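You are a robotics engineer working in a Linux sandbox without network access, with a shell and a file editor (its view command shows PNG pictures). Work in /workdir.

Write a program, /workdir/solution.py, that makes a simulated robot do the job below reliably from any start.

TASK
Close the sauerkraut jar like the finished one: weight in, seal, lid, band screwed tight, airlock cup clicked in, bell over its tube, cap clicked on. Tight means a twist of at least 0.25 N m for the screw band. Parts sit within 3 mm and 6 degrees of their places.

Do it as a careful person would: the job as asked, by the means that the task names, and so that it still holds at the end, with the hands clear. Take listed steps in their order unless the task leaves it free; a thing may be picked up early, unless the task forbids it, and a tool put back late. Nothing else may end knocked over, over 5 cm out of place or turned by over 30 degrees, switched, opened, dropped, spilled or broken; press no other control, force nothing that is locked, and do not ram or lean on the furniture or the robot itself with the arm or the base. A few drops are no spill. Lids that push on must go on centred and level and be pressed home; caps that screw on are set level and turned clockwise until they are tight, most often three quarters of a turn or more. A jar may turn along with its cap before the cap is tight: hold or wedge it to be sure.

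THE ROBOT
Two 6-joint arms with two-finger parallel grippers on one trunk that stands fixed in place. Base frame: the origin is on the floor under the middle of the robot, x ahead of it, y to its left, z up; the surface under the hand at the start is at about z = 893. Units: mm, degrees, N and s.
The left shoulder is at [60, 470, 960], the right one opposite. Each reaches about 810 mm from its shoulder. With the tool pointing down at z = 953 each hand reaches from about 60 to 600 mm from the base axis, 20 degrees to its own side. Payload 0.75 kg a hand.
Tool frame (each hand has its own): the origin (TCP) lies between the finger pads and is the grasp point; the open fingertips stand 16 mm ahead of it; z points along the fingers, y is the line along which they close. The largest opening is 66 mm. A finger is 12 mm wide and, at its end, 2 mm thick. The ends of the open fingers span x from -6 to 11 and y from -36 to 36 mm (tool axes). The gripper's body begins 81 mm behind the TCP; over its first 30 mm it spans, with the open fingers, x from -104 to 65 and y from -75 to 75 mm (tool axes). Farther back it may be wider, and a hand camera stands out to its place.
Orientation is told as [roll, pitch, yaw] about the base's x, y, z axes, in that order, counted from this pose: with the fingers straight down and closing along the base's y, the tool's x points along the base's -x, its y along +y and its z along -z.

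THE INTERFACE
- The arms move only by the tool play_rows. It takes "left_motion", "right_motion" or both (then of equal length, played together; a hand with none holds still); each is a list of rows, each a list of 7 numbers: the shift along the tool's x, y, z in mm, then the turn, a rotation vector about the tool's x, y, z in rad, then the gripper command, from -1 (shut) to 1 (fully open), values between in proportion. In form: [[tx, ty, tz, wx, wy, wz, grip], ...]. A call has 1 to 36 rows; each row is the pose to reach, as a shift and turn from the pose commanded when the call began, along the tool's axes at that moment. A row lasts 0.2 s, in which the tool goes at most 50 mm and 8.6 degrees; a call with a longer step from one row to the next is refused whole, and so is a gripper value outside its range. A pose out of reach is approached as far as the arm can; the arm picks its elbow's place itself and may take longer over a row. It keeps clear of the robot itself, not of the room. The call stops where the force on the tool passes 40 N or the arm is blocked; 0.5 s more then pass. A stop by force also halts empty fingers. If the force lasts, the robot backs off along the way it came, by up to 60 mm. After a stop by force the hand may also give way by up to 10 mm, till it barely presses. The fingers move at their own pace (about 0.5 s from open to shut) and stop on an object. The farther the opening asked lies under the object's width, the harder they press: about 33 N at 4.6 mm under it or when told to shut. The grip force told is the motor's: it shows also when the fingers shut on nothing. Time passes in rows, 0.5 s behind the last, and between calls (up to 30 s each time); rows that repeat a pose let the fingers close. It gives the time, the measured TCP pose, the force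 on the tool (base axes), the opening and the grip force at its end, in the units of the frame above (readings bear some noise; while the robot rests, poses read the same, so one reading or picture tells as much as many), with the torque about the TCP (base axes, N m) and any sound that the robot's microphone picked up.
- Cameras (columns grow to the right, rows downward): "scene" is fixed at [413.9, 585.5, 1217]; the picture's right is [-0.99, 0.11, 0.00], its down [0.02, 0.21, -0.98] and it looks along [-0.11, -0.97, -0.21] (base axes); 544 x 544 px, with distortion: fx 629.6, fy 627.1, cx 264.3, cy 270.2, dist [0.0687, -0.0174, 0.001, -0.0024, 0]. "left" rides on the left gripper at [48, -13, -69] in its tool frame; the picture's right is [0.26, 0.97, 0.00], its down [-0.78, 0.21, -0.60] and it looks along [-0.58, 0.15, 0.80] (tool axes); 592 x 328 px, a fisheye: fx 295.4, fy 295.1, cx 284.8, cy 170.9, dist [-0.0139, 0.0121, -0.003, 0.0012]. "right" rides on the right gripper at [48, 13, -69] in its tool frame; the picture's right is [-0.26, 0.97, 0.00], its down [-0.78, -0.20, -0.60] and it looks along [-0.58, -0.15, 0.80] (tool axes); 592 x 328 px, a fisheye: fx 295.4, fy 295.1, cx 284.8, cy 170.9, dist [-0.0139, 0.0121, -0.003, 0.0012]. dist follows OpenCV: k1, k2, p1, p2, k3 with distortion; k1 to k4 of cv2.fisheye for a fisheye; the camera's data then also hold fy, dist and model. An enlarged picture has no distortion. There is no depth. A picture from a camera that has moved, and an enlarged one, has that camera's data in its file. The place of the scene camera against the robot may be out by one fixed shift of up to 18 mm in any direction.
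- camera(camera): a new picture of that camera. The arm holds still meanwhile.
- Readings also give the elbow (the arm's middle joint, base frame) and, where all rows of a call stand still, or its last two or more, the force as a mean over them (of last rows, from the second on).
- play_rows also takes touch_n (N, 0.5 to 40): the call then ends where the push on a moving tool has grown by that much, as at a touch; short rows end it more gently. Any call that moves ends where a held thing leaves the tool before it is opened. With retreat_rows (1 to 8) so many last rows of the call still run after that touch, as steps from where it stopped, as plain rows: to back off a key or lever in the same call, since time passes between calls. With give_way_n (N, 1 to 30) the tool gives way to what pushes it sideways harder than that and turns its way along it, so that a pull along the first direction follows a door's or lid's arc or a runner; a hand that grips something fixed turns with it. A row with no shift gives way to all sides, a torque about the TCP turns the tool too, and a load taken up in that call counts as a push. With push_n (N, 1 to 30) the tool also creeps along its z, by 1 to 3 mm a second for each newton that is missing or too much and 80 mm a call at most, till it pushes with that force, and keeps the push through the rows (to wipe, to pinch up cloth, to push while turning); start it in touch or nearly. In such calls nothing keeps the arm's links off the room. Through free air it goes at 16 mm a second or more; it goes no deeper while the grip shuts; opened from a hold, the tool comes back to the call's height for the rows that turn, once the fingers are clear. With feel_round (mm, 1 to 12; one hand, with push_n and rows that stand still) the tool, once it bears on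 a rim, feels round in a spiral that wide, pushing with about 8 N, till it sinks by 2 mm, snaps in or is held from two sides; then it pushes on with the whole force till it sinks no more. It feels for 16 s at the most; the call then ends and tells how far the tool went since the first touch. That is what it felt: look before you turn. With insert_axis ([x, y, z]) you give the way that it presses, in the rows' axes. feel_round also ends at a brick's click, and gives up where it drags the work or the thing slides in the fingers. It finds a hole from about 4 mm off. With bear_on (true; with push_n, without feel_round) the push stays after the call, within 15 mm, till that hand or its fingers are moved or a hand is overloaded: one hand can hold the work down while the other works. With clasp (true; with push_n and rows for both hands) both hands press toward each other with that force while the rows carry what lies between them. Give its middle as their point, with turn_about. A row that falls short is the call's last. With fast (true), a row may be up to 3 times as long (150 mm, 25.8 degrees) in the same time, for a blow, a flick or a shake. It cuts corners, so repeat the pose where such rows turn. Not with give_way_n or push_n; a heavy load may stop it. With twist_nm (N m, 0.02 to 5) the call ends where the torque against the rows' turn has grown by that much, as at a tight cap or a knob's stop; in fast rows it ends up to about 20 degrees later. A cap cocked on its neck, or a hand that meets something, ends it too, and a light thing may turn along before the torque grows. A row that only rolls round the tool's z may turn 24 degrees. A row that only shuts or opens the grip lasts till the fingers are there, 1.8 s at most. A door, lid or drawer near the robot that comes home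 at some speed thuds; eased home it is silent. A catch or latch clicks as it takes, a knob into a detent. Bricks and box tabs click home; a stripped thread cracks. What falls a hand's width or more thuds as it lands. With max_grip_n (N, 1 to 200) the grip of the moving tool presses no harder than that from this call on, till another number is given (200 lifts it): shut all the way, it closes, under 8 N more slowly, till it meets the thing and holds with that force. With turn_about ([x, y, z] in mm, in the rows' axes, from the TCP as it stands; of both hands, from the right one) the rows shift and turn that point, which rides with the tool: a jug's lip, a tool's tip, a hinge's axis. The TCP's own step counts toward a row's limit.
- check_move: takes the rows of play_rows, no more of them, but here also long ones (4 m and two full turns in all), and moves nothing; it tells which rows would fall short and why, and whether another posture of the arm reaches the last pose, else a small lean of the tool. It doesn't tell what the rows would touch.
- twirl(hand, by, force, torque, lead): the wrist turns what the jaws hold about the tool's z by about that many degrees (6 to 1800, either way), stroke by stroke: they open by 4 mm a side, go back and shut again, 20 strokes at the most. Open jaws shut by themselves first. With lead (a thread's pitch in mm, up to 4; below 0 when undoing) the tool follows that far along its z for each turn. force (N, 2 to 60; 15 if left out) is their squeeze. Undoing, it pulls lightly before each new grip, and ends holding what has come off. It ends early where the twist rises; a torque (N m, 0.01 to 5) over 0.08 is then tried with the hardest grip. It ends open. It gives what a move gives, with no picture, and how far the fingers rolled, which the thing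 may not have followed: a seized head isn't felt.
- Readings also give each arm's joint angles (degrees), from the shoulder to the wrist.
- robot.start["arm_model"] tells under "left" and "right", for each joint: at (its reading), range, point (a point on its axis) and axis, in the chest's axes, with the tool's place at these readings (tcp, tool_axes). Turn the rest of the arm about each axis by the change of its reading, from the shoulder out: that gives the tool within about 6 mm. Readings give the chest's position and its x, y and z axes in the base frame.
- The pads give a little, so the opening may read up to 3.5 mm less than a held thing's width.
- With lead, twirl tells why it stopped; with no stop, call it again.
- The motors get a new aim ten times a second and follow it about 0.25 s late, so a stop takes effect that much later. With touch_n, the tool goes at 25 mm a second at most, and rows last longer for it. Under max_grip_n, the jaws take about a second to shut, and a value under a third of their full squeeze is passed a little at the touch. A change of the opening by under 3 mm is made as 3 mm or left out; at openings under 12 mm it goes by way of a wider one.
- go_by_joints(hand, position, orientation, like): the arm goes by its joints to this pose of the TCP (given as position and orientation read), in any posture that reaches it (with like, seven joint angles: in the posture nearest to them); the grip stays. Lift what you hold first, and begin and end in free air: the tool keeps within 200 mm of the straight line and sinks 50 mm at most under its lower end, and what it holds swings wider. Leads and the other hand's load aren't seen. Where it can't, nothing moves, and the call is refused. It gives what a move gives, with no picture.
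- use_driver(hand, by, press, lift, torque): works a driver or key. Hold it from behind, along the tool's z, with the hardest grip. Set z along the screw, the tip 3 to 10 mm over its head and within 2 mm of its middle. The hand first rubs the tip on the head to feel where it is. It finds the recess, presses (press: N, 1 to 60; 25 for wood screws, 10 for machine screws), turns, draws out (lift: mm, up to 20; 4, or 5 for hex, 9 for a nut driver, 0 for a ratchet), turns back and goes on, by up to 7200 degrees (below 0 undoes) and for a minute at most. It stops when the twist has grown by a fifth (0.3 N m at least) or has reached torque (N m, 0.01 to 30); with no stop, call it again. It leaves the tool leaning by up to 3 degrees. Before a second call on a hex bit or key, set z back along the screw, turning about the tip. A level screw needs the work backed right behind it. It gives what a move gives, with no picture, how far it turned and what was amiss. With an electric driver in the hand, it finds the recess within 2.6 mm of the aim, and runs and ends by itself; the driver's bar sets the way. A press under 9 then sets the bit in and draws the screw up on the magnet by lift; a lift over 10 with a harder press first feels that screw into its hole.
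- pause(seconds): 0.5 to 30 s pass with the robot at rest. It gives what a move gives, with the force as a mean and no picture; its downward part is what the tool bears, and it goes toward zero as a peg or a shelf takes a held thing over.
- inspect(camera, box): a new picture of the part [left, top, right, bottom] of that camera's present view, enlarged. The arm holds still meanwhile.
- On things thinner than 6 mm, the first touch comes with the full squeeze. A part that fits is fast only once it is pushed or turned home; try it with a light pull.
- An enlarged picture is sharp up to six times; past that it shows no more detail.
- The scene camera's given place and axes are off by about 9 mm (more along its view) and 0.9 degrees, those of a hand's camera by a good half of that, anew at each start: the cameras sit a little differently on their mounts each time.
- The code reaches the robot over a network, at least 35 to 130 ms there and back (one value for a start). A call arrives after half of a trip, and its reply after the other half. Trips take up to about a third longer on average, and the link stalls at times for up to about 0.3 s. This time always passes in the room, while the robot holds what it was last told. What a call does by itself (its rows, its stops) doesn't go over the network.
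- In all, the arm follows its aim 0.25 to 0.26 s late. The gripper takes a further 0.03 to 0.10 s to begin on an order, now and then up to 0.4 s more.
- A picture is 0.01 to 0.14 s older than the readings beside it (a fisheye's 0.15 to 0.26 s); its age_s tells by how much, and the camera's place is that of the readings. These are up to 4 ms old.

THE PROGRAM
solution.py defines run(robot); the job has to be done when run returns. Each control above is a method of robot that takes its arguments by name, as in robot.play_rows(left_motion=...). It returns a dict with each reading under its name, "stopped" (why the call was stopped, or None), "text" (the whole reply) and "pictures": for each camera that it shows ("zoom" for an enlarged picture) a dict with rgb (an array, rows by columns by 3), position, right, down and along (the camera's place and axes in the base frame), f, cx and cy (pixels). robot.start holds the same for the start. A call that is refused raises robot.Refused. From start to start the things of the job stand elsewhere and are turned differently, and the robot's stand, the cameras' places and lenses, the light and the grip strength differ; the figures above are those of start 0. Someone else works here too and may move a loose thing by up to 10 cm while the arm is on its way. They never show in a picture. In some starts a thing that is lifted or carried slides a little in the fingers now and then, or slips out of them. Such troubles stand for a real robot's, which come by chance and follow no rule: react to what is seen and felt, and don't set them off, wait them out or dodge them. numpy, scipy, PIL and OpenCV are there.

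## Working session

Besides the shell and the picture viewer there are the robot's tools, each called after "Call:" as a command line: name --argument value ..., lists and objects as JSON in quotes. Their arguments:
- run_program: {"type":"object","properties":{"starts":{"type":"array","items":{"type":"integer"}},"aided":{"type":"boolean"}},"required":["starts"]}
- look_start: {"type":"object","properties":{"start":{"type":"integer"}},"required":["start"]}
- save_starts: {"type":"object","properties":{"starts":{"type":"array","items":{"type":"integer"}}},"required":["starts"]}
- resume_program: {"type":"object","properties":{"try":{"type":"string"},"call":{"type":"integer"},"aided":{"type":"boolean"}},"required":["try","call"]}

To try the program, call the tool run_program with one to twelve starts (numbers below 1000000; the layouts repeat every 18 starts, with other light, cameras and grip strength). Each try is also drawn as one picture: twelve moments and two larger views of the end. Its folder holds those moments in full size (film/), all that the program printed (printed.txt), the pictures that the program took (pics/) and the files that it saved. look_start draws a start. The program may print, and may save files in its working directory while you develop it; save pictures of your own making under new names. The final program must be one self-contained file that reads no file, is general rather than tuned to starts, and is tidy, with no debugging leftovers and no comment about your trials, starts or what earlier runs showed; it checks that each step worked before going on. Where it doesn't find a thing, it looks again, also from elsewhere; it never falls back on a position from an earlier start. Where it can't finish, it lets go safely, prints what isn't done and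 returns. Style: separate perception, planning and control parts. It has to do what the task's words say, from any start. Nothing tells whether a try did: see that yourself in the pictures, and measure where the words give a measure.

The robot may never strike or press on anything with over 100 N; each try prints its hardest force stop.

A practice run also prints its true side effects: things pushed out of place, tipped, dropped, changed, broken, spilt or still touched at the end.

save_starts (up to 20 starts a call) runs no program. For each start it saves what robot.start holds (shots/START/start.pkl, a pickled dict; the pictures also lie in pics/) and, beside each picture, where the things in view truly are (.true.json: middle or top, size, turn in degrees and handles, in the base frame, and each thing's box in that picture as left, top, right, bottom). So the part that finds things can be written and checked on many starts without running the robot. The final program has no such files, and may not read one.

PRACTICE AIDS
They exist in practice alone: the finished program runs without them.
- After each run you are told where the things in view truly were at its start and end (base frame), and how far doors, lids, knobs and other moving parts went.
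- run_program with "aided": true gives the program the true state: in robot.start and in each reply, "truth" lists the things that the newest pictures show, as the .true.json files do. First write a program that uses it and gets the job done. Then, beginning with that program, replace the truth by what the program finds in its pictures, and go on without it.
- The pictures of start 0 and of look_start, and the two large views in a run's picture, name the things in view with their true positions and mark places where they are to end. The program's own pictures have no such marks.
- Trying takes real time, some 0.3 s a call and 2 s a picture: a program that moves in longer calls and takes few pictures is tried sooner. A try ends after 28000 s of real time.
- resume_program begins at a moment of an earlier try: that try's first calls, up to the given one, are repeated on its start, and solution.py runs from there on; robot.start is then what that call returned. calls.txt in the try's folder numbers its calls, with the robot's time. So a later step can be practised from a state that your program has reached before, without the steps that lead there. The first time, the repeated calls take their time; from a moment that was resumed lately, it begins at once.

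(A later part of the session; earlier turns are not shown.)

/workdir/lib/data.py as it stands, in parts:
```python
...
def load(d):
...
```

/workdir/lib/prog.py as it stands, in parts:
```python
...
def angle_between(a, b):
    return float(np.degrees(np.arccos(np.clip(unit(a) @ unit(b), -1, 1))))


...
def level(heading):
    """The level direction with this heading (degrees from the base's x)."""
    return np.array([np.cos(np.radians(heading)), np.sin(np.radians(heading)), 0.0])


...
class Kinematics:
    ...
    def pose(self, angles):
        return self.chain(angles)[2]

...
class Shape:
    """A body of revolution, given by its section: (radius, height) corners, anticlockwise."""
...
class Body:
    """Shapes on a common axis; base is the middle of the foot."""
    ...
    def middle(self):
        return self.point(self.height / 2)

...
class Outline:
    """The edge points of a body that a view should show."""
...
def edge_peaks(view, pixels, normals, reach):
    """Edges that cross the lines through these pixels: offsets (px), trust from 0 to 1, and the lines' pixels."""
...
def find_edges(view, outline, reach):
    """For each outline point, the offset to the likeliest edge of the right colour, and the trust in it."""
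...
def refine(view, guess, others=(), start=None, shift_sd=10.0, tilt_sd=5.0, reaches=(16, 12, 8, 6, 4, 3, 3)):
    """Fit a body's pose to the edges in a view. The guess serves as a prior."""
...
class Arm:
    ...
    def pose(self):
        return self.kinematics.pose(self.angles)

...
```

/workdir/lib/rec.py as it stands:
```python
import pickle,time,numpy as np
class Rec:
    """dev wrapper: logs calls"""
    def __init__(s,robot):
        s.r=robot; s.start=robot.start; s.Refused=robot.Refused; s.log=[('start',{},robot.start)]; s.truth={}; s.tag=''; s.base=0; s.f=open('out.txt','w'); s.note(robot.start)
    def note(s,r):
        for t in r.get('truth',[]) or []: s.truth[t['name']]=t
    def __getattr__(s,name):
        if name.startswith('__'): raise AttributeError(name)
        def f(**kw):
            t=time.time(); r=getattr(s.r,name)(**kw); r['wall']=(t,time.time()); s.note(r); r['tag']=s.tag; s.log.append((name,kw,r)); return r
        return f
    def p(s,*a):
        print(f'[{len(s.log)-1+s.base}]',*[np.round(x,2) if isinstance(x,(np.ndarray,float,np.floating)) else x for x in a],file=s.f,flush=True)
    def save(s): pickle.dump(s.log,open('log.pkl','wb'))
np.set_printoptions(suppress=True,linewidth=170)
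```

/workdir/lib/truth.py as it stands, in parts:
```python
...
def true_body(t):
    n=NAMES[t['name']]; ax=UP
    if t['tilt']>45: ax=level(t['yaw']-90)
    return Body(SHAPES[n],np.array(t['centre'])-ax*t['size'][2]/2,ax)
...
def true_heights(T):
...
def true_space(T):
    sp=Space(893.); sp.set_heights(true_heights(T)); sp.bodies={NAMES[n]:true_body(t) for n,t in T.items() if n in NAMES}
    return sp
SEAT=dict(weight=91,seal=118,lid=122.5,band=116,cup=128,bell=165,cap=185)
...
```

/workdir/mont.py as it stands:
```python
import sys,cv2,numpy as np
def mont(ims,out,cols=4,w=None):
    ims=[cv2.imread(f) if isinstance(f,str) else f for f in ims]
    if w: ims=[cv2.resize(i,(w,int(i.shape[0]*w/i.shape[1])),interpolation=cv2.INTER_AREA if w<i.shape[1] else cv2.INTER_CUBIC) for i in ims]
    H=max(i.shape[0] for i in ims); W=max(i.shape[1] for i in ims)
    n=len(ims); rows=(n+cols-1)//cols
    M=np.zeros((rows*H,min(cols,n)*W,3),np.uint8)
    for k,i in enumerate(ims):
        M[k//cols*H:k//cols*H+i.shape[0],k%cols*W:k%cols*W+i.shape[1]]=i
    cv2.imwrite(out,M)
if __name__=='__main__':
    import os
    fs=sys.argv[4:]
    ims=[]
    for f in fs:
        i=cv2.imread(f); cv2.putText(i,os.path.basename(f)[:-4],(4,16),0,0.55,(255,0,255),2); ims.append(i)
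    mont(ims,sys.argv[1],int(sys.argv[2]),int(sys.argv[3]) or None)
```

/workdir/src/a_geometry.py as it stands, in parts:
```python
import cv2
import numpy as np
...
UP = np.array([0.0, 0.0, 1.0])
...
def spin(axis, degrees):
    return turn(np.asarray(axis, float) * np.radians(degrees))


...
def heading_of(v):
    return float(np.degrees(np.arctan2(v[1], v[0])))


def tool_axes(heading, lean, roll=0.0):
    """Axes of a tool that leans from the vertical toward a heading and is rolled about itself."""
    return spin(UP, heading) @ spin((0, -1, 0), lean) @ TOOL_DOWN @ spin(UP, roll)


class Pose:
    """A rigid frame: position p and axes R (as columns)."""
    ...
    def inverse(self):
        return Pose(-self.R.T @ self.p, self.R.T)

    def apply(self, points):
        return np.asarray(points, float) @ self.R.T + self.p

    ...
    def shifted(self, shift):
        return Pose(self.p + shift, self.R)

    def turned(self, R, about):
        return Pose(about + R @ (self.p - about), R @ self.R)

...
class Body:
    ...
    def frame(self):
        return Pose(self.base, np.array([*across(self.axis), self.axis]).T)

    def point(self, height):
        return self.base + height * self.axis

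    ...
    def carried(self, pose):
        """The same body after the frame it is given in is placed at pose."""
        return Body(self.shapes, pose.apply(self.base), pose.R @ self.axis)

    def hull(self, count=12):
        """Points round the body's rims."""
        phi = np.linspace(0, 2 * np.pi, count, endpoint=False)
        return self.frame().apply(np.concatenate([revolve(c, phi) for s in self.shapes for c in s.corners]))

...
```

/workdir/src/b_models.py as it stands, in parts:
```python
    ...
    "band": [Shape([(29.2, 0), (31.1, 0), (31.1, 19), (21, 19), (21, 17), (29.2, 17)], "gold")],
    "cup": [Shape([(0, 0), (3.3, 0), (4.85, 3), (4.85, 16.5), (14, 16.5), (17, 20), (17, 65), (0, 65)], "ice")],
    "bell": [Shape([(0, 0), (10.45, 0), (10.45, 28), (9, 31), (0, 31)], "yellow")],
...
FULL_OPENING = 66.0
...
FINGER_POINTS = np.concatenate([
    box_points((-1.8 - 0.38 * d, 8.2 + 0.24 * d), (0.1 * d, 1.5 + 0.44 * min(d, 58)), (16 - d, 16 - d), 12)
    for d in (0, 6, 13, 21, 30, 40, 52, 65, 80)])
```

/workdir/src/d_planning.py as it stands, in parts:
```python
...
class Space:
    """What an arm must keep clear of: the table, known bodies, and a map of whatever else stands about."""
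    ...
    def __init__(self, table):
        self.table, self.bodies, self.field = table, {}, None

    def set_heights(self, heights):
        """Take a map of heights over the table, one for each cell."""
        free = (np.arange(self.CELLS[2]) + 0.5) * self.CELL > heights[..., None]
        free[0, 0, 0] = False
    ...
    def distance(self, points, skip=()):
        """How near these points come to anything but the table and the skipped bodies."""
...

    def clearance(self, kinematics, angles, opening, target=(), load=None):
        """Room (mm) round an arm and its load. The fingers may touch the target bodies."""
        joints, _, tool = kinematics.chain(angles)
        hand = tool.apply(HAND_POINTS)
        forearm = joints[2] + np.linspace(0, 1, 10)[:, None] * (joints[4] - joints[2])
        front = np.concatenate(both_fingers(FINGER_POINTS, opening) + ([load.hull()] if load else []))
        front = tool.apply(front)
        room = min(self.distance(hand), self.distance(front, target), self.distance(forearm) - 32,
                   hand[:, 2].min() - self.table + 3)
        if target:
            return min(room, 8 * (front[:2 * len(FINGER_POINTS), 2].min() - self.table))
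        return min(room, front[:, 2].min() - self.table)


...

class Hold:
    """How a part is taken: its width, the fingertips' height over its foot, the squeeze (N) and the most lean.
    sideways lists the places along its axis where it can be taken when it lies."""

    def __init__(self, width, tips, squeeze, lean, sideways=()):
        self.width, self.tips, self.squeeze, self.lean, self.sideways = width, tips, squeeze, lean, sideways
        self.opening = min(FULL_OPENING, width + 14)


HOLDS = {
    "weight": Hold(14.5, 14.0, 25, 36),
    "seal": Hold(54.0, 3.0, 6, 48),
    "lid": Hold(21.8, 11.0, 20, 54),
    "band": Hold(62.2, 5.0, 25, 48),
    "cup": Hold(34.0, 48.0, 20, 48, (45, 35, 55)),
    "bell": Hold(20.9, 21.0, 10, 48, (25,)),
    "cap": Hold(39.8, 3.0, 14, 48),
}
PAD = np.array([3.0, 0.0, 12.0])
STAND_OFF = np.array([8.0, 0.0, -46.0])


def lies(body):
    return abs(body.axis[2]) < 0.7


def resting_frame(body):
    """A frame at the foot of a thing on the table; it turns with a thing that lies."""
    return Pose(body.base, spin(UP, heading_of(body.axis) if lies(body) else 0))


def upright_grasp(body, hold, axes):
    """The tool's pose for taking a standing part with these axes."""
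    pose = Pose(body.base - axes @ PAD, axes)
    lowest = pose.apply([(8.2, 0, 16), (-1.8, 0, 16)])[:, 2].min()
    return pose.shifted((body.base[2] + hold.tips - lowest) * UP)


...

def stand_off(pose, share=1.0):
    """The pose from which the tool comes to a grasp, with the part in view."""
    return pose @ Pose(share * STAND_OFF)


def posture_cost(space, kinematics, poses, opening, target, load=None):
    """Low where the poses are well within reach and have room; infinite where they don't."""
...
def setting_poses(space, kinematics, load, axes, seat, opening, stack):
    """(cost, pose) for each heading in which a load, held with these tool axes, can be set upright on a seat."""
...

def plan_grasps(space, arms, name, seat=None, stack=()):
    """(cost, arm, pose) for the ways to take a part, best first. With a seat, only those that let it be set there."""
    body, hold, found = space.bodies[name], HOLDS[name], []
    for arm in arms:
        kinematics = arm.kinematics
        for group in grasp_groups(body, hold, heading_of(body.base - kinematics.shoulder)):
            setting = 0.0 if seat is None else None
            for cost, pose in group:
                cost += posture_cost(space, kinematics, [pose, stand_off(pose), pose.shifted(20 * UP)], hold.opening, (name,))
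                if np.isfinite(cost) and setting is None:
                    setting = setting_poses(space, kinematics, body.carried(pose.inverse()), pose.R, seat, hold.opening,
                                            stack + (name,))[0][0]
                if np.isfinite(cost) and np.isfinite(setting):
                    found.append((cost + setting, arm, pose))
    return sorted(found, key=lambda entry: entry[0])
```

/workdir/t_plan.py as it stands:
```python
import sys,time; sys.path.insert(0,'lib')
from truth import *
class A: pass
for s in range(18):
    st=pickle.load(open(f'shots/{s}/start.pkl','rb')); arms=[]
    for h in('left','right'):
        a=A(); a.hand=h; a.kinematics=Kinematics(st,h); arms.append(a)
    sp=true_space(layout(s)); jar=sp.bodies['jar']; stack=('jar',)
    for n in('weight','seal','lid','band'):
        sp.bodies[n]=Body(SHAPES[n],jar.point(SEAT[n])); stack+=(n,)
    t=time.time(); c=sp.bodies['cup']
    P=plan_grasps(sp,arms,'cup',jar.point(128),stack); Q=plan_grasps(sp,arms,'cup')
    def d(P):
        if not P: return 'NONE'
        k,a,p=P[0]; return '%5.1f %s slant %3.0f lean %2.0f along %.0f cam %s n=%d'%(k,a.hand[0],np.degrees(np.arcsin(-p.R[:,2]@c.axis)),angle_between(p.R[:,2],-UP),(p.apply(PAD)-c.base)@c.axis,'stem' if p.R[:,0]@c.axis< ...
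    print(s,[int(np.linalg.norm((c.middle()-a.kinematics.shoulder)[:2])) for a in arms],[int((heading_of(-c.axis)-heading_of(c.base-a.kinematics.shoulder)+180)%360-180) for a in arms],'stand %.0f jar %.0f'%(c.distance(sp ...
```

Call:
resume_program --try "016_start3" --call 257 --aided true

```text
start 3: the program ran to its end; ended at 383 s after 26 calls; force stops 0; side effects: pk cup is still touched; picture: runs/017_start3/film.png
truly, at the start (base frame, mm): sauerkraut jar middle [422.0, 113.0, 955.0], turned -100.0 degrees; pickle weight middle [326.0, 250.0, 906.0], turned -129.0 degrees; jar seal middle [331.0, 138.0, 898.0], turned -113.0 degrees; airlock lid middle [383.0, -54.0, 904.0], turned -52.0 degrees; airlock bell middle [478.0, -59.0, 908.0], turned 94.0 degrees; screw band middle [441.0, 209.0, 902.0], turned -158.0 degrees; airlock cup middle [660.0, 183.0, 910.0], turned -98.0 degrees; dust cap middle [427.0, 27.0, 899.0], turned 156.0 degrees; waffle iron lid middle [470.0, -248.0, 982.0], turned to -0.0 degrees (shut 0.0, open 100.0); waffle iron dial middle [528.0, -162.0, 929.0], turned to 0.0 degrees (shut 0.0, open 90.0); airlock stand middle [532.0, 210.0, 903.0], turned -180.0 degrees; waffle iron middle [470.0, -265.0, 929.0], turned -180.0 degrees; finished kraut jar middle [620.0, 70.0, 992.0], turned -135.0 degrees; batter jug middle [634.0, -59.0, 943.0], turned 110.0 degrees
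truly, at the end (base frame, mm): sauerkraut jar middle [425.0, 114.0, 955.0], turned -98.0 degrees; pickle weight middle [427.0, 114.0, 996.0], turned -137.0 degrees; airlock lid middle [424.0, 114.0, 1026.0], turned -31.0 degrees; airlock bell middle [478.0, -59.0, 908.0], turned 94.0 degrees; screw band middle [425.0, 114.0, 1016.0], turned 17.0 degrees; airlock cup middle [427.0, 105.0, 1126.0], turned 58.0 degrees; dust cap middle [427.0, 27.0, 899.0], turned 156.0 degrees; finished kraut jar middle [620.0, 70.0, 992.0], turned -135.0 degrees; airlock stand middle [532.0, 210.0, 903.0], turned -180.0 degrees; waffle iron lid middle [470.0, -248.0, 982.0], turned to -0.0 degrees (shut 0.0, open 100.0); batter jug middle [634.0, -59.0, 943.0], turned 110.0 degrees; waffle iron dial middle [528.0, -162.0, 929.0], turned to 0.0 degrees (shut 0.0, open 90.0); waffle iron middle [470.0, -265.0, 929.0], turned -180.0 degrees; top baking drawer middle [540.0, 56.0, 743.0], slid to 0.0 (shut 0.0, open 392.0)
truly, parts that move: waffle iron lid turns from 0 (shut) to 100 (open) degrees: -0 at the start, -0 to -0 on the way, -0 at the end; waffle iron dial turns from 0 (shut) to 90 (open) degrees: 0 at the start, 0 to 0 on the way, 0 at the end; top baking drawer slides from 0 (shut) to 392 (open) mm: 0 at the start, 0 to 0 on the way, 0 at the end
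```

```bash
cd /workdir; d=$(ls -d runs/* | tail -1); cat $d/out.txt | cut -c1-250; tail -5 $d/printed.txt; ls $d/ov $d/pics | tr '\n' ' '; python3 mont.py /tmp/m.png 4 400 $(ls $d/pics/*zoom.png | head -1) $d/ov/*
```

```text
[262] finished
[263] aim band [ 1.26  1.73 -0.47] tilt 0.47 sup 0.78 0.85 226 [0.05 0.08 0.21]
[268] aim cup [18.96 -2.4  -1.17] tilt 0.38 sup 0.79 0.8 170 [0.46 0.1  0.22]
[270] aim cup [ 0.42 -0.09  0.45] tilt 0.2 sup 0.47 0.51 228 [0.25 0.06 0.16]
[276] settled 0.59
[277] grip 32.2 18.7
[279] load cup [ 1.56 -0.84  1.1 ] turned 2.35 sup 0.36 0.42 222 [0.21 0.06 0.12] [0.28 0.25] w 32.2
[279]   TRUE cup [232.  70.] z [ 2. 51.] tilt 91 yaw -96.0
[279] CHECKPOINT cuppicked 279
[279] 1.5 [ 30.99   3.69  99.66  52.24  44.87 108.53]
[281] load cup [0.87 0.01 0.45] turned 0.57 sup 0.66 0.69 225 [0.04 0.08 0.15] [0.19 0.13] w 32.2
[281]   TRUE cup [ 2. -9.] z [199. 266.] tilt 177 yaw 58.0
[281]   TRUE jar [425. 114.] z [  0. 125.] tilt 0 yaw -98.0
[281] est [  4.43  -8.41 213.65]
[282] aim band [ 0.28 -0.94 -0.3 ] tilt 2.18 sup 0.97 0.93 165 [0.06 0.05 0.33]
[283] aim lid [ 0.85  1.32 -0.38] tilt 5.22 sup 0.53 0.79 60 [0.05 0.13 0.6 ]
[283] [ 425.78  113.94 1004.79] [ 425.07  114.32 1014.34]
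[283] CHECKPOINT cupover 283
runs/017_start3/ov: 263_band.jpg 268_cup.jpg 270_cup.jpg 279_held_cup.jpg 281_held_cup.jpg 282_band.jpg 283_lid.jpg  runs/017_start3/pics: 297_zoom.json 297_zoom.png 302_zoom.json 302_zoom.png 303_zoom.json 303_zoom.png 309_zoom.json 309_zoom.png 311_zoom.json 311_zoom.png 321_zoom.json 321_zoom.png 323_zoom.json 323_zoom.png 324_zoom.json 324_zoom.png 325_zoom.json 325_zoom.png 
```

View /tmp/m.png

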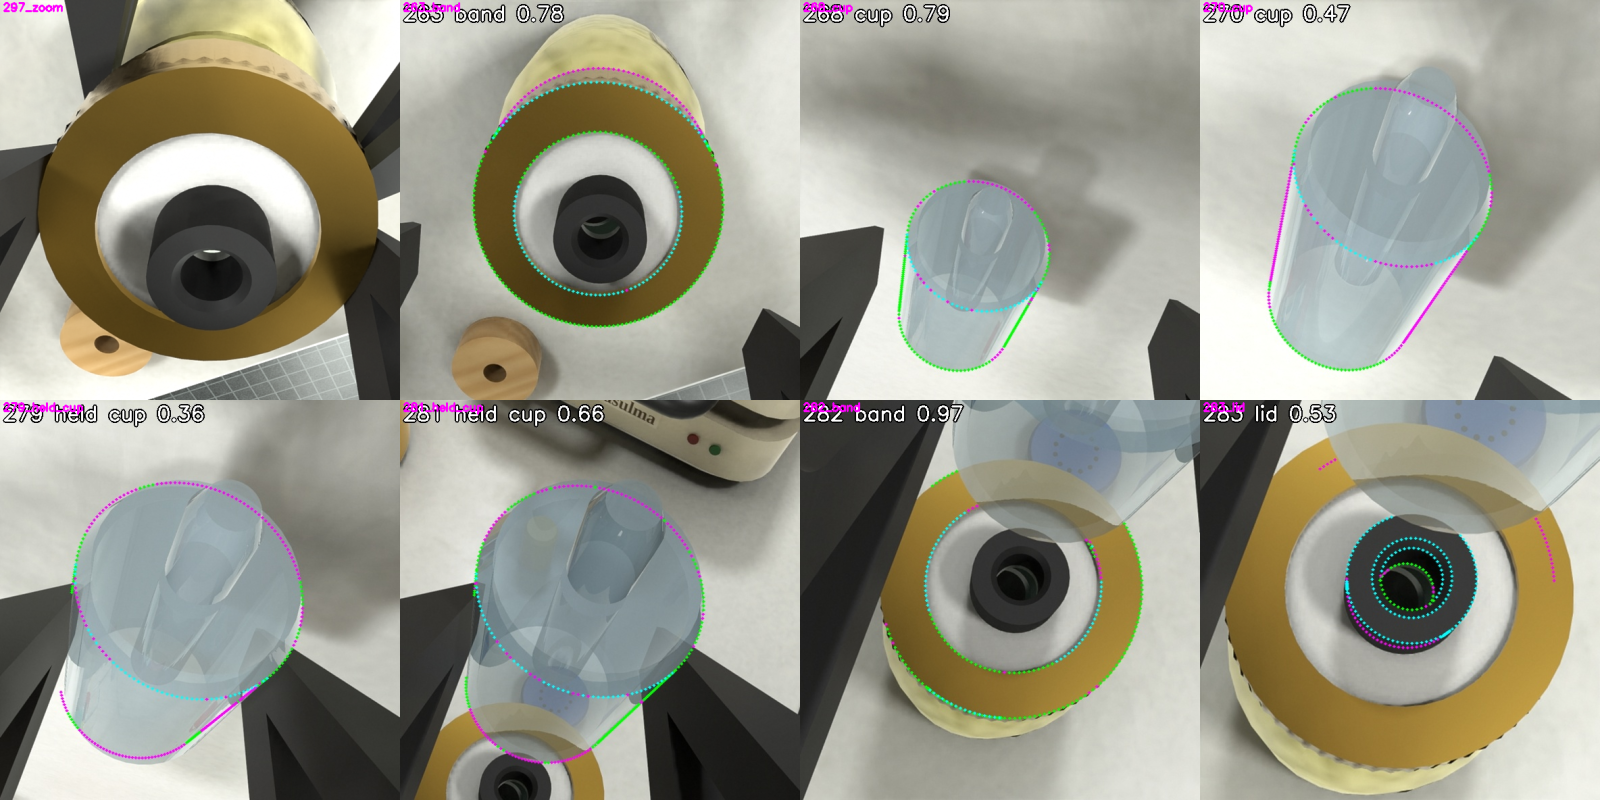

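```bash
cd /workdir; d=runs/017_start3; python3 mont.py /tmp/m.png 3 592 $d/pics/302_zoom.png $d/pics/311_zoom.png $d/pics/323_zoom.png; ls runs/009_start6/pics | wc -l; ls runs/*/pics/*zoom.png | wc -l; cat mont.py
```

```text
68
415
import sys,cv2,numpy as np
def mont(ims,out,cols=4,w=None):
    ims=[cv2.imread(f) if isinstance(f,str) else f for f in ims]
    if w: ims=[cv2.resize(i,(w,int(i.shape[0]*w/i.shape[1])),interpolation=cv2.INTER_AREA if w<i.shape[1] else cv2.INTER_CUBIC) for i in ims]
    H=max(i.shape[0] for i in ims); W=max(i.shape[1] for i in ims)
    n=len(ims); rows=(n+cols-1)//cols
    M=np.zeros((rows*H,min(cols,n)*W,3),np.uint8)
    for k,i in enumerate(ims):
        M[k//cols*H:k//cols*H+i.shape[0],k%cols*W:k%cols*W+i.shape[1]]=i
    cv2.imwrite(out,M)
if __name__=='__main__':
    import os
    fs=sys.argv[4:]
    ims=[]
    for f in fs:
        i=cv2.imread(f); cv2.putText(i,os.path.basename(f)[:-4],(4,16),0,0.55,(255,0,255),2); ims.append(i)
    mont(ims,sys.argv[1],int(sys.argv[2]),int(sys.argv[3]) or None)
```

View /tmp/m.png

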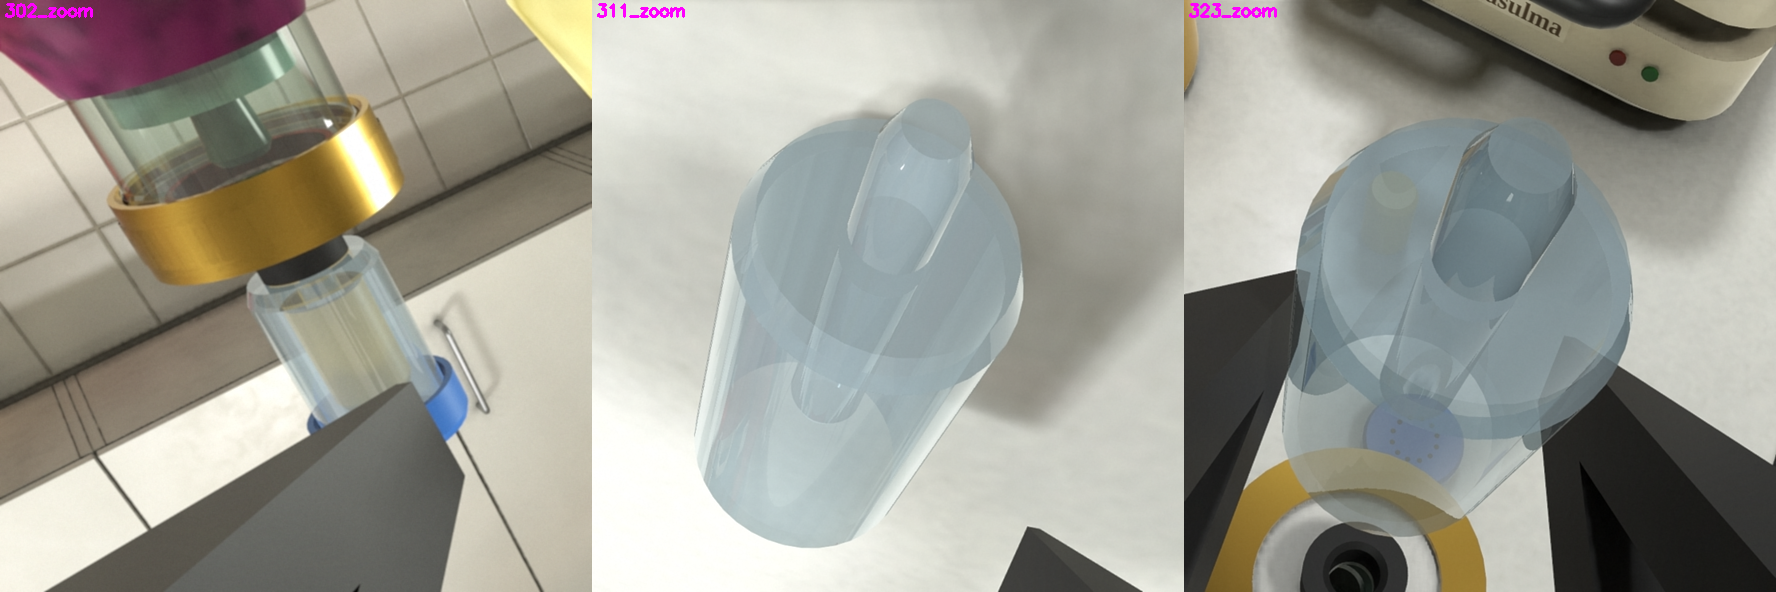

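```bash
cd /workdir; cat > t_cup.py <<'E'
import sys; sys.path.insert(0,'lib')
from exp import *
import prog
from mont import mont
J,_,_,_=pickle.load(open('runs/017_start3/ck_cupover.pkl','rb')); log=pickle.load(open('runs/017_start3/log.pkl','rb'))
cam=J.arms[0].camera
def view(n): r=log[n-257][2]; return cam.view(r['pictures']['zoom'],r['left_grip_width'])
S=[Shape([(0,0),(3.3,0),(4.85,3),(4.85,16.5),(14,16.5),(17,20),(17,65),(15,65),(15,19),(4.5,19),(4.5,47),(0,47)],'ice',clear=True)]
exec(open('/tmp/S.py').read())
def draw(v,b,others):
    im=cv2.resize(v.rgb[...,::-1],None,fx=1.3,fy=1.3,interpolation=cv2.INTER_CUBIC); o=Outline(v,b,others); off,t=find_edges(v,o,5)
    for p,f,tt in zip(o.pixels,off,t): cv2.circle(im,tuple(((p+.5)*1.3*16-8).astype(int).tolist()),18,(0,160,0) if abs(f)<1.5 and tt>.1 else (255,0,255),-1,cv2.LINE_AA,4)
    mm=np.linalg.norm(o.points-v.pose.p,axis=1)/v.f
    print({int(i):(round(float(np.median((off*mm)[(o.ids==i)&(t>.1)])),2),int(((o.ids==i)&(t>.1)).sum()),int((o.ids==i).sum())) for i in np.unique(o.ids) if ((o.ids==i)&(t>.1)).sum()>3})
    return im
ims=[]
ax=level(-8); g=Body(S,np.array([660,183,910])-32.5*ax,ax)
for n in(268,270):
    v=view(n); f=refine(v,g,[v.fingers],shift_sd=3,tilt_sd=2); print(n,f.middle()-g.middle(),angle_between(f.axis,ax),f.support,f.score); ims.append(draw(v,f,[v.fingers]))
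mont(ims,'/tmp/m.png',2)
E
echo "" > /tmp/S.py; python3 t_cup.py
```

```text
Traceback (most recent call last):
  File "/workdir/t_cup.py", line 19, in <module>
    v=view(n); f=refine(v,g,[v.fingers],shift_sd=3,tilt_sd=2); print(n,f.middle()-g.middle(),angle_between(f.axis,ax),f.support,f.score); ims.append(draw(v,f,[v.fingers]))
  File "/workdir/t_cup.py", line 7, in view
    def view(n): r=log[n-257][2]; return cam.view(r['pictures']['zoom'],r['left_grip_width'])
                                                                        ~^^^^^^^^^^^^^^^^^^^
KeyError: 'left_grip_width'
```

View /tmp/m.png

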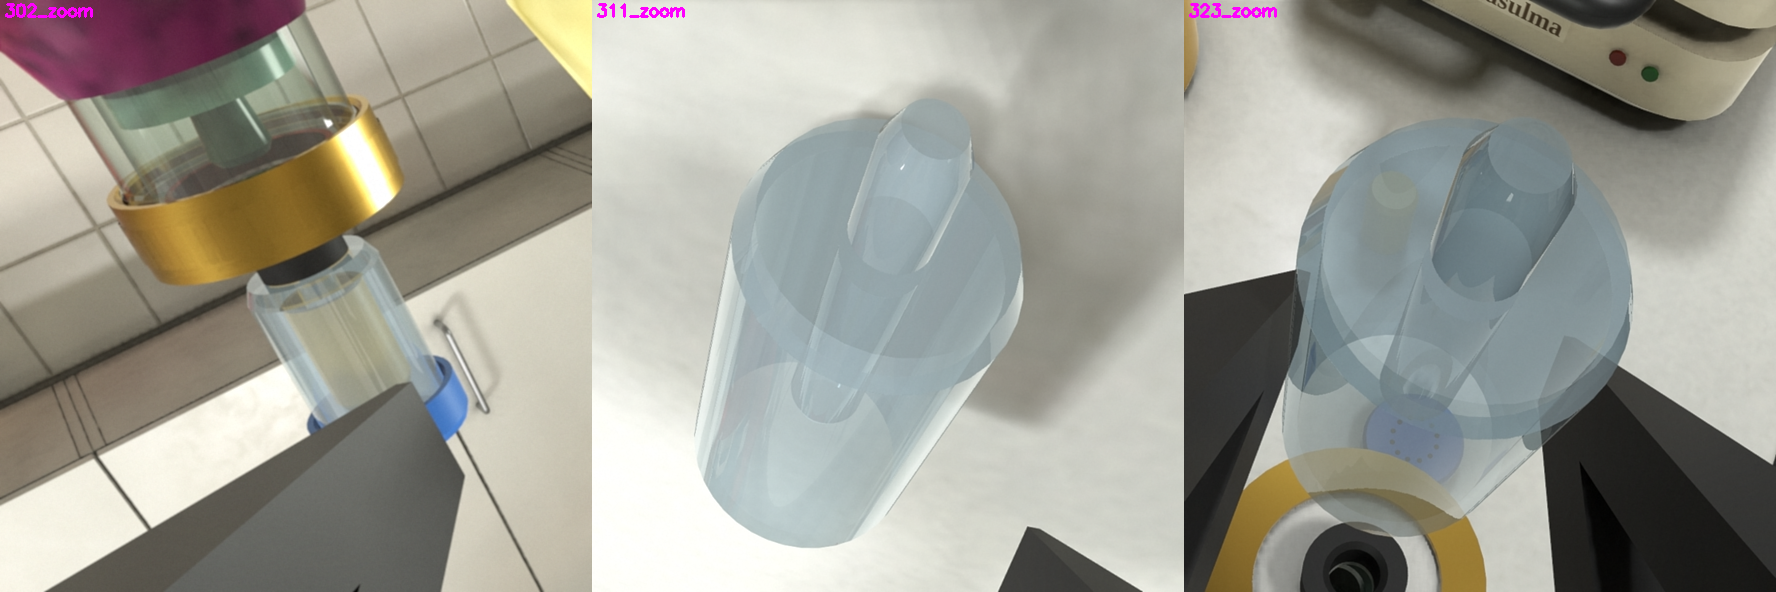

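```bash
cd /workdir; sed -i "s/r\['left_grip_width'\]/48./" t_cup.py; python3 t_cup.py
```

```text
268 [-0.9749759   0.19733989 -1.83994128] 0.3169396509530807 0.5950089693069458 0.43096843361854553
{-10: (0.24, 38, 38), -8: (0.14, 62, 62), -6: (0.05, 62, 62), -3: (0.14, 17, 18), -2: (-0.5, 4, 4), 1: (0.4, 11, 14), 2: (-0.26, 13, 20), 3: (0.08, 17, 20), 4: (0.19, 37, 60), 5: (0.01, 72, 73), 6: (-0.02, 45, 73), 7: (0.43, 44, 64), 8: (-0.08, 43, 64), 9: (0.28, 8, 19), 10: (0.58, 12, 19)}
270 [ 0.9506023  -0.18020635 -1.94848964] 0.39104645742998273 0.388972669839859 0.3253686726093292
{-10: (0.16, 45, 48), -8: (0.09, 80, 80), -6: (-0.05, 29, 78), -3: (-0.02, 22, 22), -2: (-0.05, 4, 4), 1: (0.08, 18, 18), 2: (0.04, 11, 26), 3: (-0.16, 8, 26), 4: (-0.03, 50, 77), 5: (-0.02, 60, 94), 6: (-0.0, 48, 94), 7: (0.2, 48, 83), 8: (0.15, 39, 83), 9: (0.32, 6, 24), 10: (-0.16, 11, 24)}
```

View /tmp/m.png

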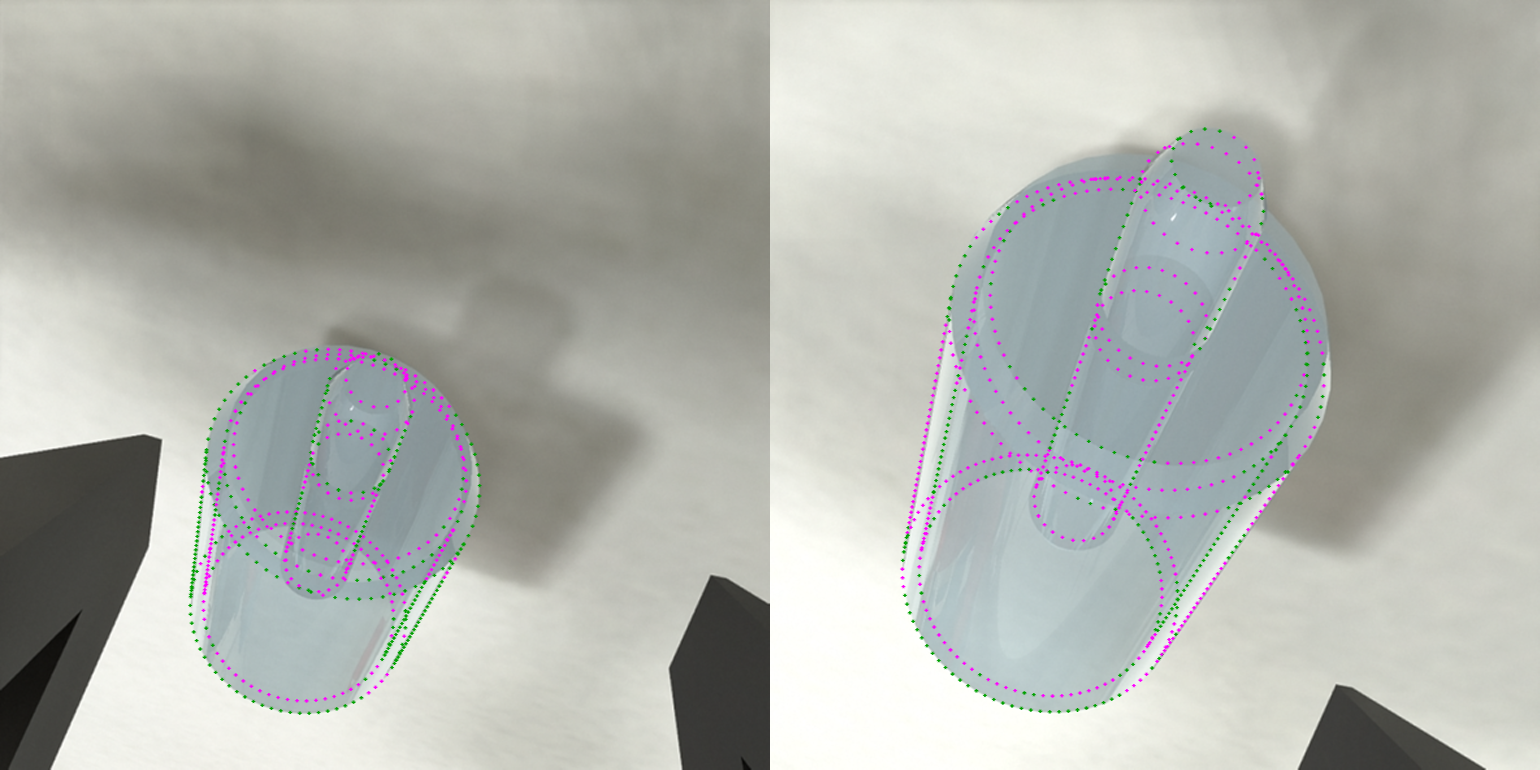

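```bash
cd /workdir; cat > /tmp/S.py <<'E'
from scipy.optimize import minimize
def mk(p):
    tip,tl,rs,h0,ri,h1,rt,ht,R=p
    return [Shape([(0,0),(tip,0),(rs,tl),(rs,h0),(R,h0),(R,65),(ri,65),(ri,h1),(rt,h1),(rt,ht),(0,ht)],'ice',clear=True)]
p=np.array([3.4,3.5,4.85,16,15.3,19,4.7,49,17])
ax=level(-8); V=[view(268),view(270)]; G=[Body(mk(p),np.array([660,183,908])-32.5*ax,ax)]*2
def cost(p,F):
    c=0
    for v,f,o0 in zip(V,F,O):
        b=Body(mk(p),f.base,f.axis); o=Outline(v,b,[v.fingers]); off,t,_=edge_peaks(v,o.pixels,o.normals,8)
        e=(np.sqrt(t)*np.exp(-.5*(off/sig)**2)).max(1)
        c-=sum(e[o.ids==i].mean() for i in np.unique(o.ids))
    return c
O=[0,0]
for sig in(4,2.5,1.5,1.2):
    F=[refine(v,Body(mk(p),g.base,g.axis),[v.fingers],shift_sd=3,tilt_sd=2) for v,g in zip(V,G)]
    for k in range(len(p)):
        ds=np.arange(-1.5,1.51,.1)*(sig/3)*(1 if k in(1,3,5,7) else .4); cs=[cost(p+d*np.eye(9)[k],F) for d in ds]; p=p+ds[np.argmin(cs)]*np.eye(9)[k]
    print(p.round(2),min(cs))
S=mk(p)
E
python3 t_cup.py
```

```text
[ 3.83  2.83  5.01 15.2  15.19 19.13  4.81 48.2  17.11] -17.092970456946546
[ 3.53  3.5   5.08 14.95 15.06 19.22  4.94 48.2  17.17] -17.14040208038856
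[ 3.51  3.75  5.08 15.15 14.98 19.27  5.02 48.25 17.15] -16.012353801553648
[ 3.49  3.87  5.06 15.19 14.95 19.23  5.02 48.29 17.09] -15.19559763842988
268 [ 4.085053   -0.41083058 -2.78173243] 1.7162611212169923 0.6888815760612488 0.4820203483104706
{-9: (-0.07, 38, 38), -7: (0.19, 59, 60), -5: (0.02, 66, 66), -3: (-0.11, 14, 14), 2: (-0.03, 10, 21), 3: (-0.0, 10, 21), 4: (-0.04, 70, 71), 5: (-0.03, 43, 71), 6: (-0.04, 42, 62), 7: (-0.39, 35, 62), 8: (0.0, 8, 21), 9: (-0.54, 14, 21)}
270 [ 3.80216551 -0.40454845 -2.33605814] 2.018608165049978 0.4584868848323822 0.38564205169677734
{-9: (-0.12, 44, 50), -7: (0.1, 78, 78), -5: (-0.02, 35, 86), -3: (-0.16, 18, 18), 1: (0.23, 6, 18), 2: (0.04, 14, 27), 3: (0.14, 8, 27), 4: (0.04, 71, 92), 5: (0.01, 53, 92), 6: (-0.03, 47, 81), 7: (0.08, 34, 81), 8: (0.14, 9, 27), 9: (-0.27, 15, 27)}
```

```bash
cd /workdir; python3 - <<'E'
s=open('src/b_models.py').read()
s=s.replace('''    "cup": [Shape([(0, 0), (3.3, 0), (4.85, 3), (4.85, 16.5), (14, 16.5), (17, 20), (17, 65), (0, 65)], "ice")],''','''    "cup": [Shape([(0, 0), (3.5, 0), (5, 4), (5, 15.2), (17, 15.2), (17, 65), (15, 65), (15, 19), (5, 19), (5, 48),
                   (0, 48)], "ice", clear=True)],''')
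open('src/b_models.py','w').write(s)
s=open('src/d_planning.py').read()
s=s.replace('''        self.table, self.bodies, self.field = table, {}, None

    def set_heights(self, heights):
        """Take a map of heights over the table, one for each cell."""
''','''        self.table, self.bodies, self.field, self.bare = table, {}, None, None

    @classmethod
    def cells(cls):
        return cls.CORNER + (np.mgrid[:cls.CELLS[0], :cls.CELLS[1]].transpose(1, 2, 0) + 0.5) * cls.CELL

    def set_map(self, heights, surface):
        """Take a map of heights over the table, and of where the table is, with one entry for each cell."""
        self.bare = self.CELL * ndimage.distance_transform_edt(np.pad(surface & (heights == 0), 1))[1:-1, 1:-1]
''')
s=s.replace('''    def clearance(self''','''    def spots(self, radius, skip=()):
        """Places on the table with this much bare table all round, and how much each has."""
        cells, room = self.cells()[::4, ::4].reshape(-1, 2), self.bare[::4, ::4].ravel()
        for name, body in self.bodies.items():
            if name not in skip:
                rim = body.hull(8)[:, :2]
                room = np.minimum(room, np.linalg.norm(cells[:, None] - rim, axis=2).min(1))
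                room[np.linalg.norm(cells - body.middle()[:2], axis=1) < body.radius] = 0
        return np.c_[cells, np.full(len(cells), self.table)][room >= radius], room[room >= radius]

    def clearance(self''')
i=s.index('class Hold:'); j=s.index('PAD = np')
s=s[:i]+'''class Hold:
    """How a part is taken: its width there, the squeeze (N), and the places along its axis."""

    def __init__(self, width, squeeze, places, leans):
        self.width, self.squeeze, self.places, self.leans = width, squeeze, places, leans
        self.opening = min(FULL_OPENING, width + 14)


# For standing parts the place is the height of the fingertips; for lying ones the lean is toward the foot.
STANDING_HOLDS = {
    "weight": Hold(14.5, 25, [14], range(0, 37, 6)),
    "seal": Hold(54.0, 6, [3], range(0, 49, 6)),
    "lid": Hold(21.8, 20, [11], range(0, 55, 6)),
    "band": Hold(62.2, 25, [5], range(0, 49, 6)),
    "cup": Hold(34.0, 20, [48], range(0, 49, 6)),
    "bell": Hold(20.9, 10, [21], range(0, 49, 6)),
    "cap": Hold(39.8, 14, [3], range(0, 49, 6)),
}
LYING_HOLDS = {"cup": Hold(34.0, 20, [45, 35, 55], range(0, 49, 12))}
SHIFTING_HOLDS = {"cup": [Hold(34.0, 20, [40, 28, 55], range(-48, 0, 12)), Hold(10.0, 20, [7.5], range(-48, 0, 12))]}
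'''+s[j:]
i=s.index('def upright_grasp'); j=s.index('def stand_off')
s=s[:i]+'''def upright_grasp(body, height, axes):
    """The tool's pose for taking a standing part with these axes and the fingertips at this height."""
    pose = Pose(body.base - axes @ PAD, axes)
    lowest = pose.apply([(8.2, 0, 16), (-1.8, 0, 16)])[:, 2].min()
    return pose.shifted((body.base[2] + height - lowest) * UP)


def grasp_groups(body, hold, outward):
    """Lists of (cost, pose) for taking a part; within a list it sits alike in the fingers."""
    for rank, place in enumerate(hold.places):
        for lean in hold.leans:
            for side in (0, 180):
                if lies(body):
                    axes = tool_axes(heading_of(-body.axis), lean, side)
                    pose = Pose(body.point(place) - axes @ (PAD - (0, 0, 1)), axes)
                    if body.distance(pose.apply(FINGER_POINTS + (0, hold.width / 2 + 1, 0))).min() > 0.8:
                        yield [(2 * rank + 0.1 * abs(abs(lean) - 24) + 0.2 * abs(roll),
                                pose.turned(spin(body.axis, roll), body.base)) for roll in range(-40, 41, 8)]
                else:
                    yield [(0.25 * lean + 0.04 * abs(swing) + side / 18,
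                            upright_grasp(body, place, tool_axes(outward + swing, lean, side)))
                           for swing in range(-90, 91, 15)]


'''+s[j:]
i=s.index('def plan_grasps')
s=s[:i]+'''class Grasp:
    """A way to take a part, kept in the part's resting frame."""

    def __init__(self, cost, arm, hold, body, pose):
        self.cost, self.arm, self.hold = cost, arm, hold
        self.relative = resting_frame(body).inverse() @ pose

    def pose(self, body):
        return resting_frame(body) @ self.relative


def grasp_cost(space, kinematics, pose, hold, name):
    return posture_cost(space, kinematics, [pose, stand_off(pose), pose.shifted(20 * UP)], hold.opening, (name,))


def plan_grasps(space, arms, name, seat=None, stack=()):
    """The ways to take a part, best first. With a seat, only those that let it be set there."""
    body, found = space.bodies[name], []
    holds = [STANDING_HOLDS[name]]
    if lies(body):
        holds = [LYING_HOLDS[name]] + (SHIFTING_HOLDS[name] if seat is None else [])
    for arm, hold in itertools.product(arms, holds):
        kinematics = arm.kinematics
        for group in grasp_groups(body, hold, heading_of(body.base - kinematics.shoulder)):
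            cost, pose = min(((cost + grasp_cost(space, kinematics, pose, hold, name), pose) for cost, pose in group),
                             key=lambda entry: entry[0])
            if np.isfinite(cost) and seat is not None:
                cost += setting_poses(space, kinematics, body.carried(pose.inverse()), pose.R, seat, hold.opening,
                                      stack + (name,))[0][0]
            if np.isfinite(cost):
                found.append(Grasp(cost, arm, hold, body, pose))
    return sorted(found, key=lambda grasp: grasp.cost)


def plan_landings(space, name, grasp):
    """(cost, body, pose) for handy places on the table where a part taken with this grasp can be put down."""
    body, kinematics, found = space.bodies[name], grasp.arm.kinematics, []
    spots, room = space.spots(np.hypot(body.radius, lies(body) * body.height / 2) + 16, (name,))
    costs = (0.3 * np.maximum(75 - room, 0) + 0.01 * np.linalg.norm(spots - body.base, axis=1)
             + 0.08 * np.abs(np.linalg.norm((spots - kinematics.shoulder)[:, :2], axis=1) - 450))
    taken = []
    for k in np.argsort(costs):
        if len(taken) < 10 and all(np.linalg.norm(spots[k] - other) > 35 for other in taken):
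            taken.append(spots[k])
            outward = heading_of(spots[k] - kinematics.shoulder) - heading_of(body.base - kinematics.shoulder)
            for swing in range(-180, 180, 30):
                move = Pose().turned(spin(UP, outward + swing), body.middle()).shifted((spots[k] - body.middle()) * (1, 1, 0))
                there, pose = body.carried(move), move @ grasp.pose(body)
                cost = costs[k] + grasp_cost(space, kinematics, pose, grasp.hold, name) + 0.01 * abs(swing)
                if lies(body):
                    cost += 0.08 * angle_between(there.axis, (kinematics.shoulder - spots[k]) * (1, 1, 0))
                if np.isfinite(cost):
                    found.append((cost, there, pose))
    return sorted(found, key=lambda entry: entry[0])


def plan_staging(space, arms, name, seat, stack):
    """(cost, grasp, pose) to move a part to a place from which it can be taken to its seat; None if there is none."""
    body, best = space.bodies[name], None
    for grasp in plan_grasps(space, arms, name)[:4]:
        for cost, there, pose in plan_landings(space, name, grasp)[:3]:
            space.bodies[name] = there
            onward = plan_grasps(space, [grasp.arm], name, seat, stack) or plan_grasps(space, arms, name, seat, stack)
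            space.bodies[name] = body
            if onward and (best is None or grasp.cost + 0.3 * cost + onward[0].cost < best[0]):
                best = (grasp.cost + 0.3 * cost + onward[0].cost, grasp, pose)
            if onward and onward[0].cost < 12:
                return best
    return best
'''
open('src/d_planning.py','w').write(s)
s=open('src/a_geometry.py').read()
s=s.replace('import cv2','import itertools\n\nimport cv2',1)
open('src/a_geometry.py','w').write(s)
s=open('lib/truth.py').read()
s=s.replace("ax=level(t['yaw']-90)","ax=level(t['yaw']+90)").replace("sp.set_heights(true_heights(T))","sp.set_map(true_heights(T),true_surface(T))")
s+='''
def true_surface(T):
    st=T['airlock stand']; g=(Space.cells()-st['centre'][:2])@spin(UP,st['yaw']-180)[:2,:2]
    return (g[...,0]>-250)&(g[...,1]<60)&(g[...,0]<250)
SEAT.update(cup=129.3,band=113.5,bell=148.5,cap=185)
'''
open('lib/truth.py','w').write(s)
s=open('lib/exp.py').read()
s=s.replace("set_heights(true_heights(T))","set_map(true_heights(T),true_surface(T))")
open('lib/exp.py','w').write(s)
s=open('t_plan.py').read()
i=s.index("    t=time.time()")
s=s[:i]+'''    t=time.time(); c=sp.bodies['cup']; seat=jar.point(129.3)
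    P=plan_grasps(sp,arms,'cup',seat,stack); Q=plan_staging(sp,arms,'cup',seat,stack)
    def d(g):
        p=g.pose(c); return '%5.1f %s slant %3.0f lean %2.0f along %.0f cam %s'%(g.cost,g.arm.hand[0],np.degrees(np.arcsin(-p.R[:,2]@c.axis)),angle_between(p.R[:,2],-UP),(p.apply(PAD)-c.base)@c.axis,'stem' if p.R[:,0]@c.axis<0 else 'mouth')
    print(s,[int(np.linalg.norm((c.middle()-a.kinematics.shoulder)[:2])) for a in arms],[int((heading_of(-c.axis)-heading_of(c.base-a.kinematics.shoulder)+180)%360-180) for a in arms],'stand %.0f'%(c.distance(sp.bodies['stand'].hull(36)).min()),d(P[0]) if P else 'NONE','|',(round(Q[0]),d(Q[1]),Q[2].p[:2].round()) if Q else 'NONE','%.1fs'%(time.time()-t))
'''
open('t_plan.py','w').write(s)
E
python3 build.py; python3 t_plan.py
```

```text
0 [698, 654] [38, -45] stand -0 NONE | NONE 0.9s
1 [662, 686] [-58, -147] stand 34  10.6 l slant  24 lean 29 along 45 cam stem | (13, '  9.1 l slant  24 lean 29 along 45 cam stem', array([333., 107.])) 2.6s
2 [534, 958] [-178, 107] stand 119   6.7 l slant   0 lean  8 along 45 cam stem | (9, '  0.0 l slant -24 lean 24 along 40 cam stem', array([511., 297.])) 1.9s
3 [665, 886] [-161, 122] stand 74 NONE | (13, '  3.3 l slant -24 lean 25 along 8 cam stem', array([395., 218.])) 2.0s
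4 [576, 813] [48, -31] stand 0 NONE | (31, ' 26.4 l slant -24 lean 46 along 8 cam mouth', array([443., 214.])) 2.3s
5 [666, 792] [-70, -151] stand 40  25.0 l slant   0 lean 24 along 55 cam stem | (28, ' 23.5 l slant   0 lean 24 along 55 cam stem', array([329.,  93.])) 2.0s
6 [589, 617] [147, 44] stand 50  18.5 r slant  -0 lean 24 along 35 cam mouth | (13, '  0.0 l slant -24 lean 24 along 40 cam mouth', array([352., -18.])) 1.8s
7 [522, 864] [-177, 99] stand -1 NONE | (14, '  2.0 l slant -24 lean 24 along 8 cam stem', array([354., 123.])) 2.0s
8 [616, 836] [118, 40] stand 31 NONE | (12, '  3.5 l slant -24 lean 25 along 8 cam stem', array([457., 214.])) 1.9s
9 [661, 874] [-91, -167] stand 81  19.7 l slant  -0 lean 24 along 45 cam stem | (22, ' 18.2 l slant  -0 lean 24 along 45 cam stem', array([336., 124.])) 2.1s
10 [483, 686] [49, -51] stand 77   9.5 l slant  -0 lean 24 along 45 cam mouth | (18, '  3.2 l slant -24 lean 29 along 40 cam mouth', array([452., 105.])) 5.1s
11 [568, 799] [37, -44] stand 2 NONE | NONE 0.8s
12 [644, 693] [-50, -140] stand 18   7.1 l slant  36 lean 37 along 44 cam mouth | (10, '  5.6 l slant  36 lean 37 along 44 cam mouth', array([355.,  99.])) 2.5s
13 [645, 855] [-62, -139] stand 59   7.1 l slant  24 lean 29 along 45 cam stem | (10, '  5.6 l slant  24 lean 29 along 45 cam stem', array([333., 186.])) 3.0s
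14 [599, 712] [80, -7] stand 82 NONE | (12, '  7.1 l slant -24 lean 39 along 8 cam mouth', array([423., 193.])) 2.4s
15 [615, 540] [-138, 108] stand 88   6.8 r slant  -0 lean  8 along 35 cam mouth | (16, '  0.0 l slant -24 lean 24 along 8 cam mouth', array([321., -25.])) 2.1s
16 [663, 846] [25, -47] stand 54   3.7 l slant  36 lean 36 along 44 cam stem | (6, '  2.2 l slant  36 lean 36 along 44 cam stem', array([351., 104.])) 2.4s
17 [472, 705] [43, -55] stand 77   1.5 l slant  24 lean 24 along 45 cam stem | (4, '  0.0 l slant  24 lean 24 along 45 cam stem', array([333., 105.])) 3.7s
```

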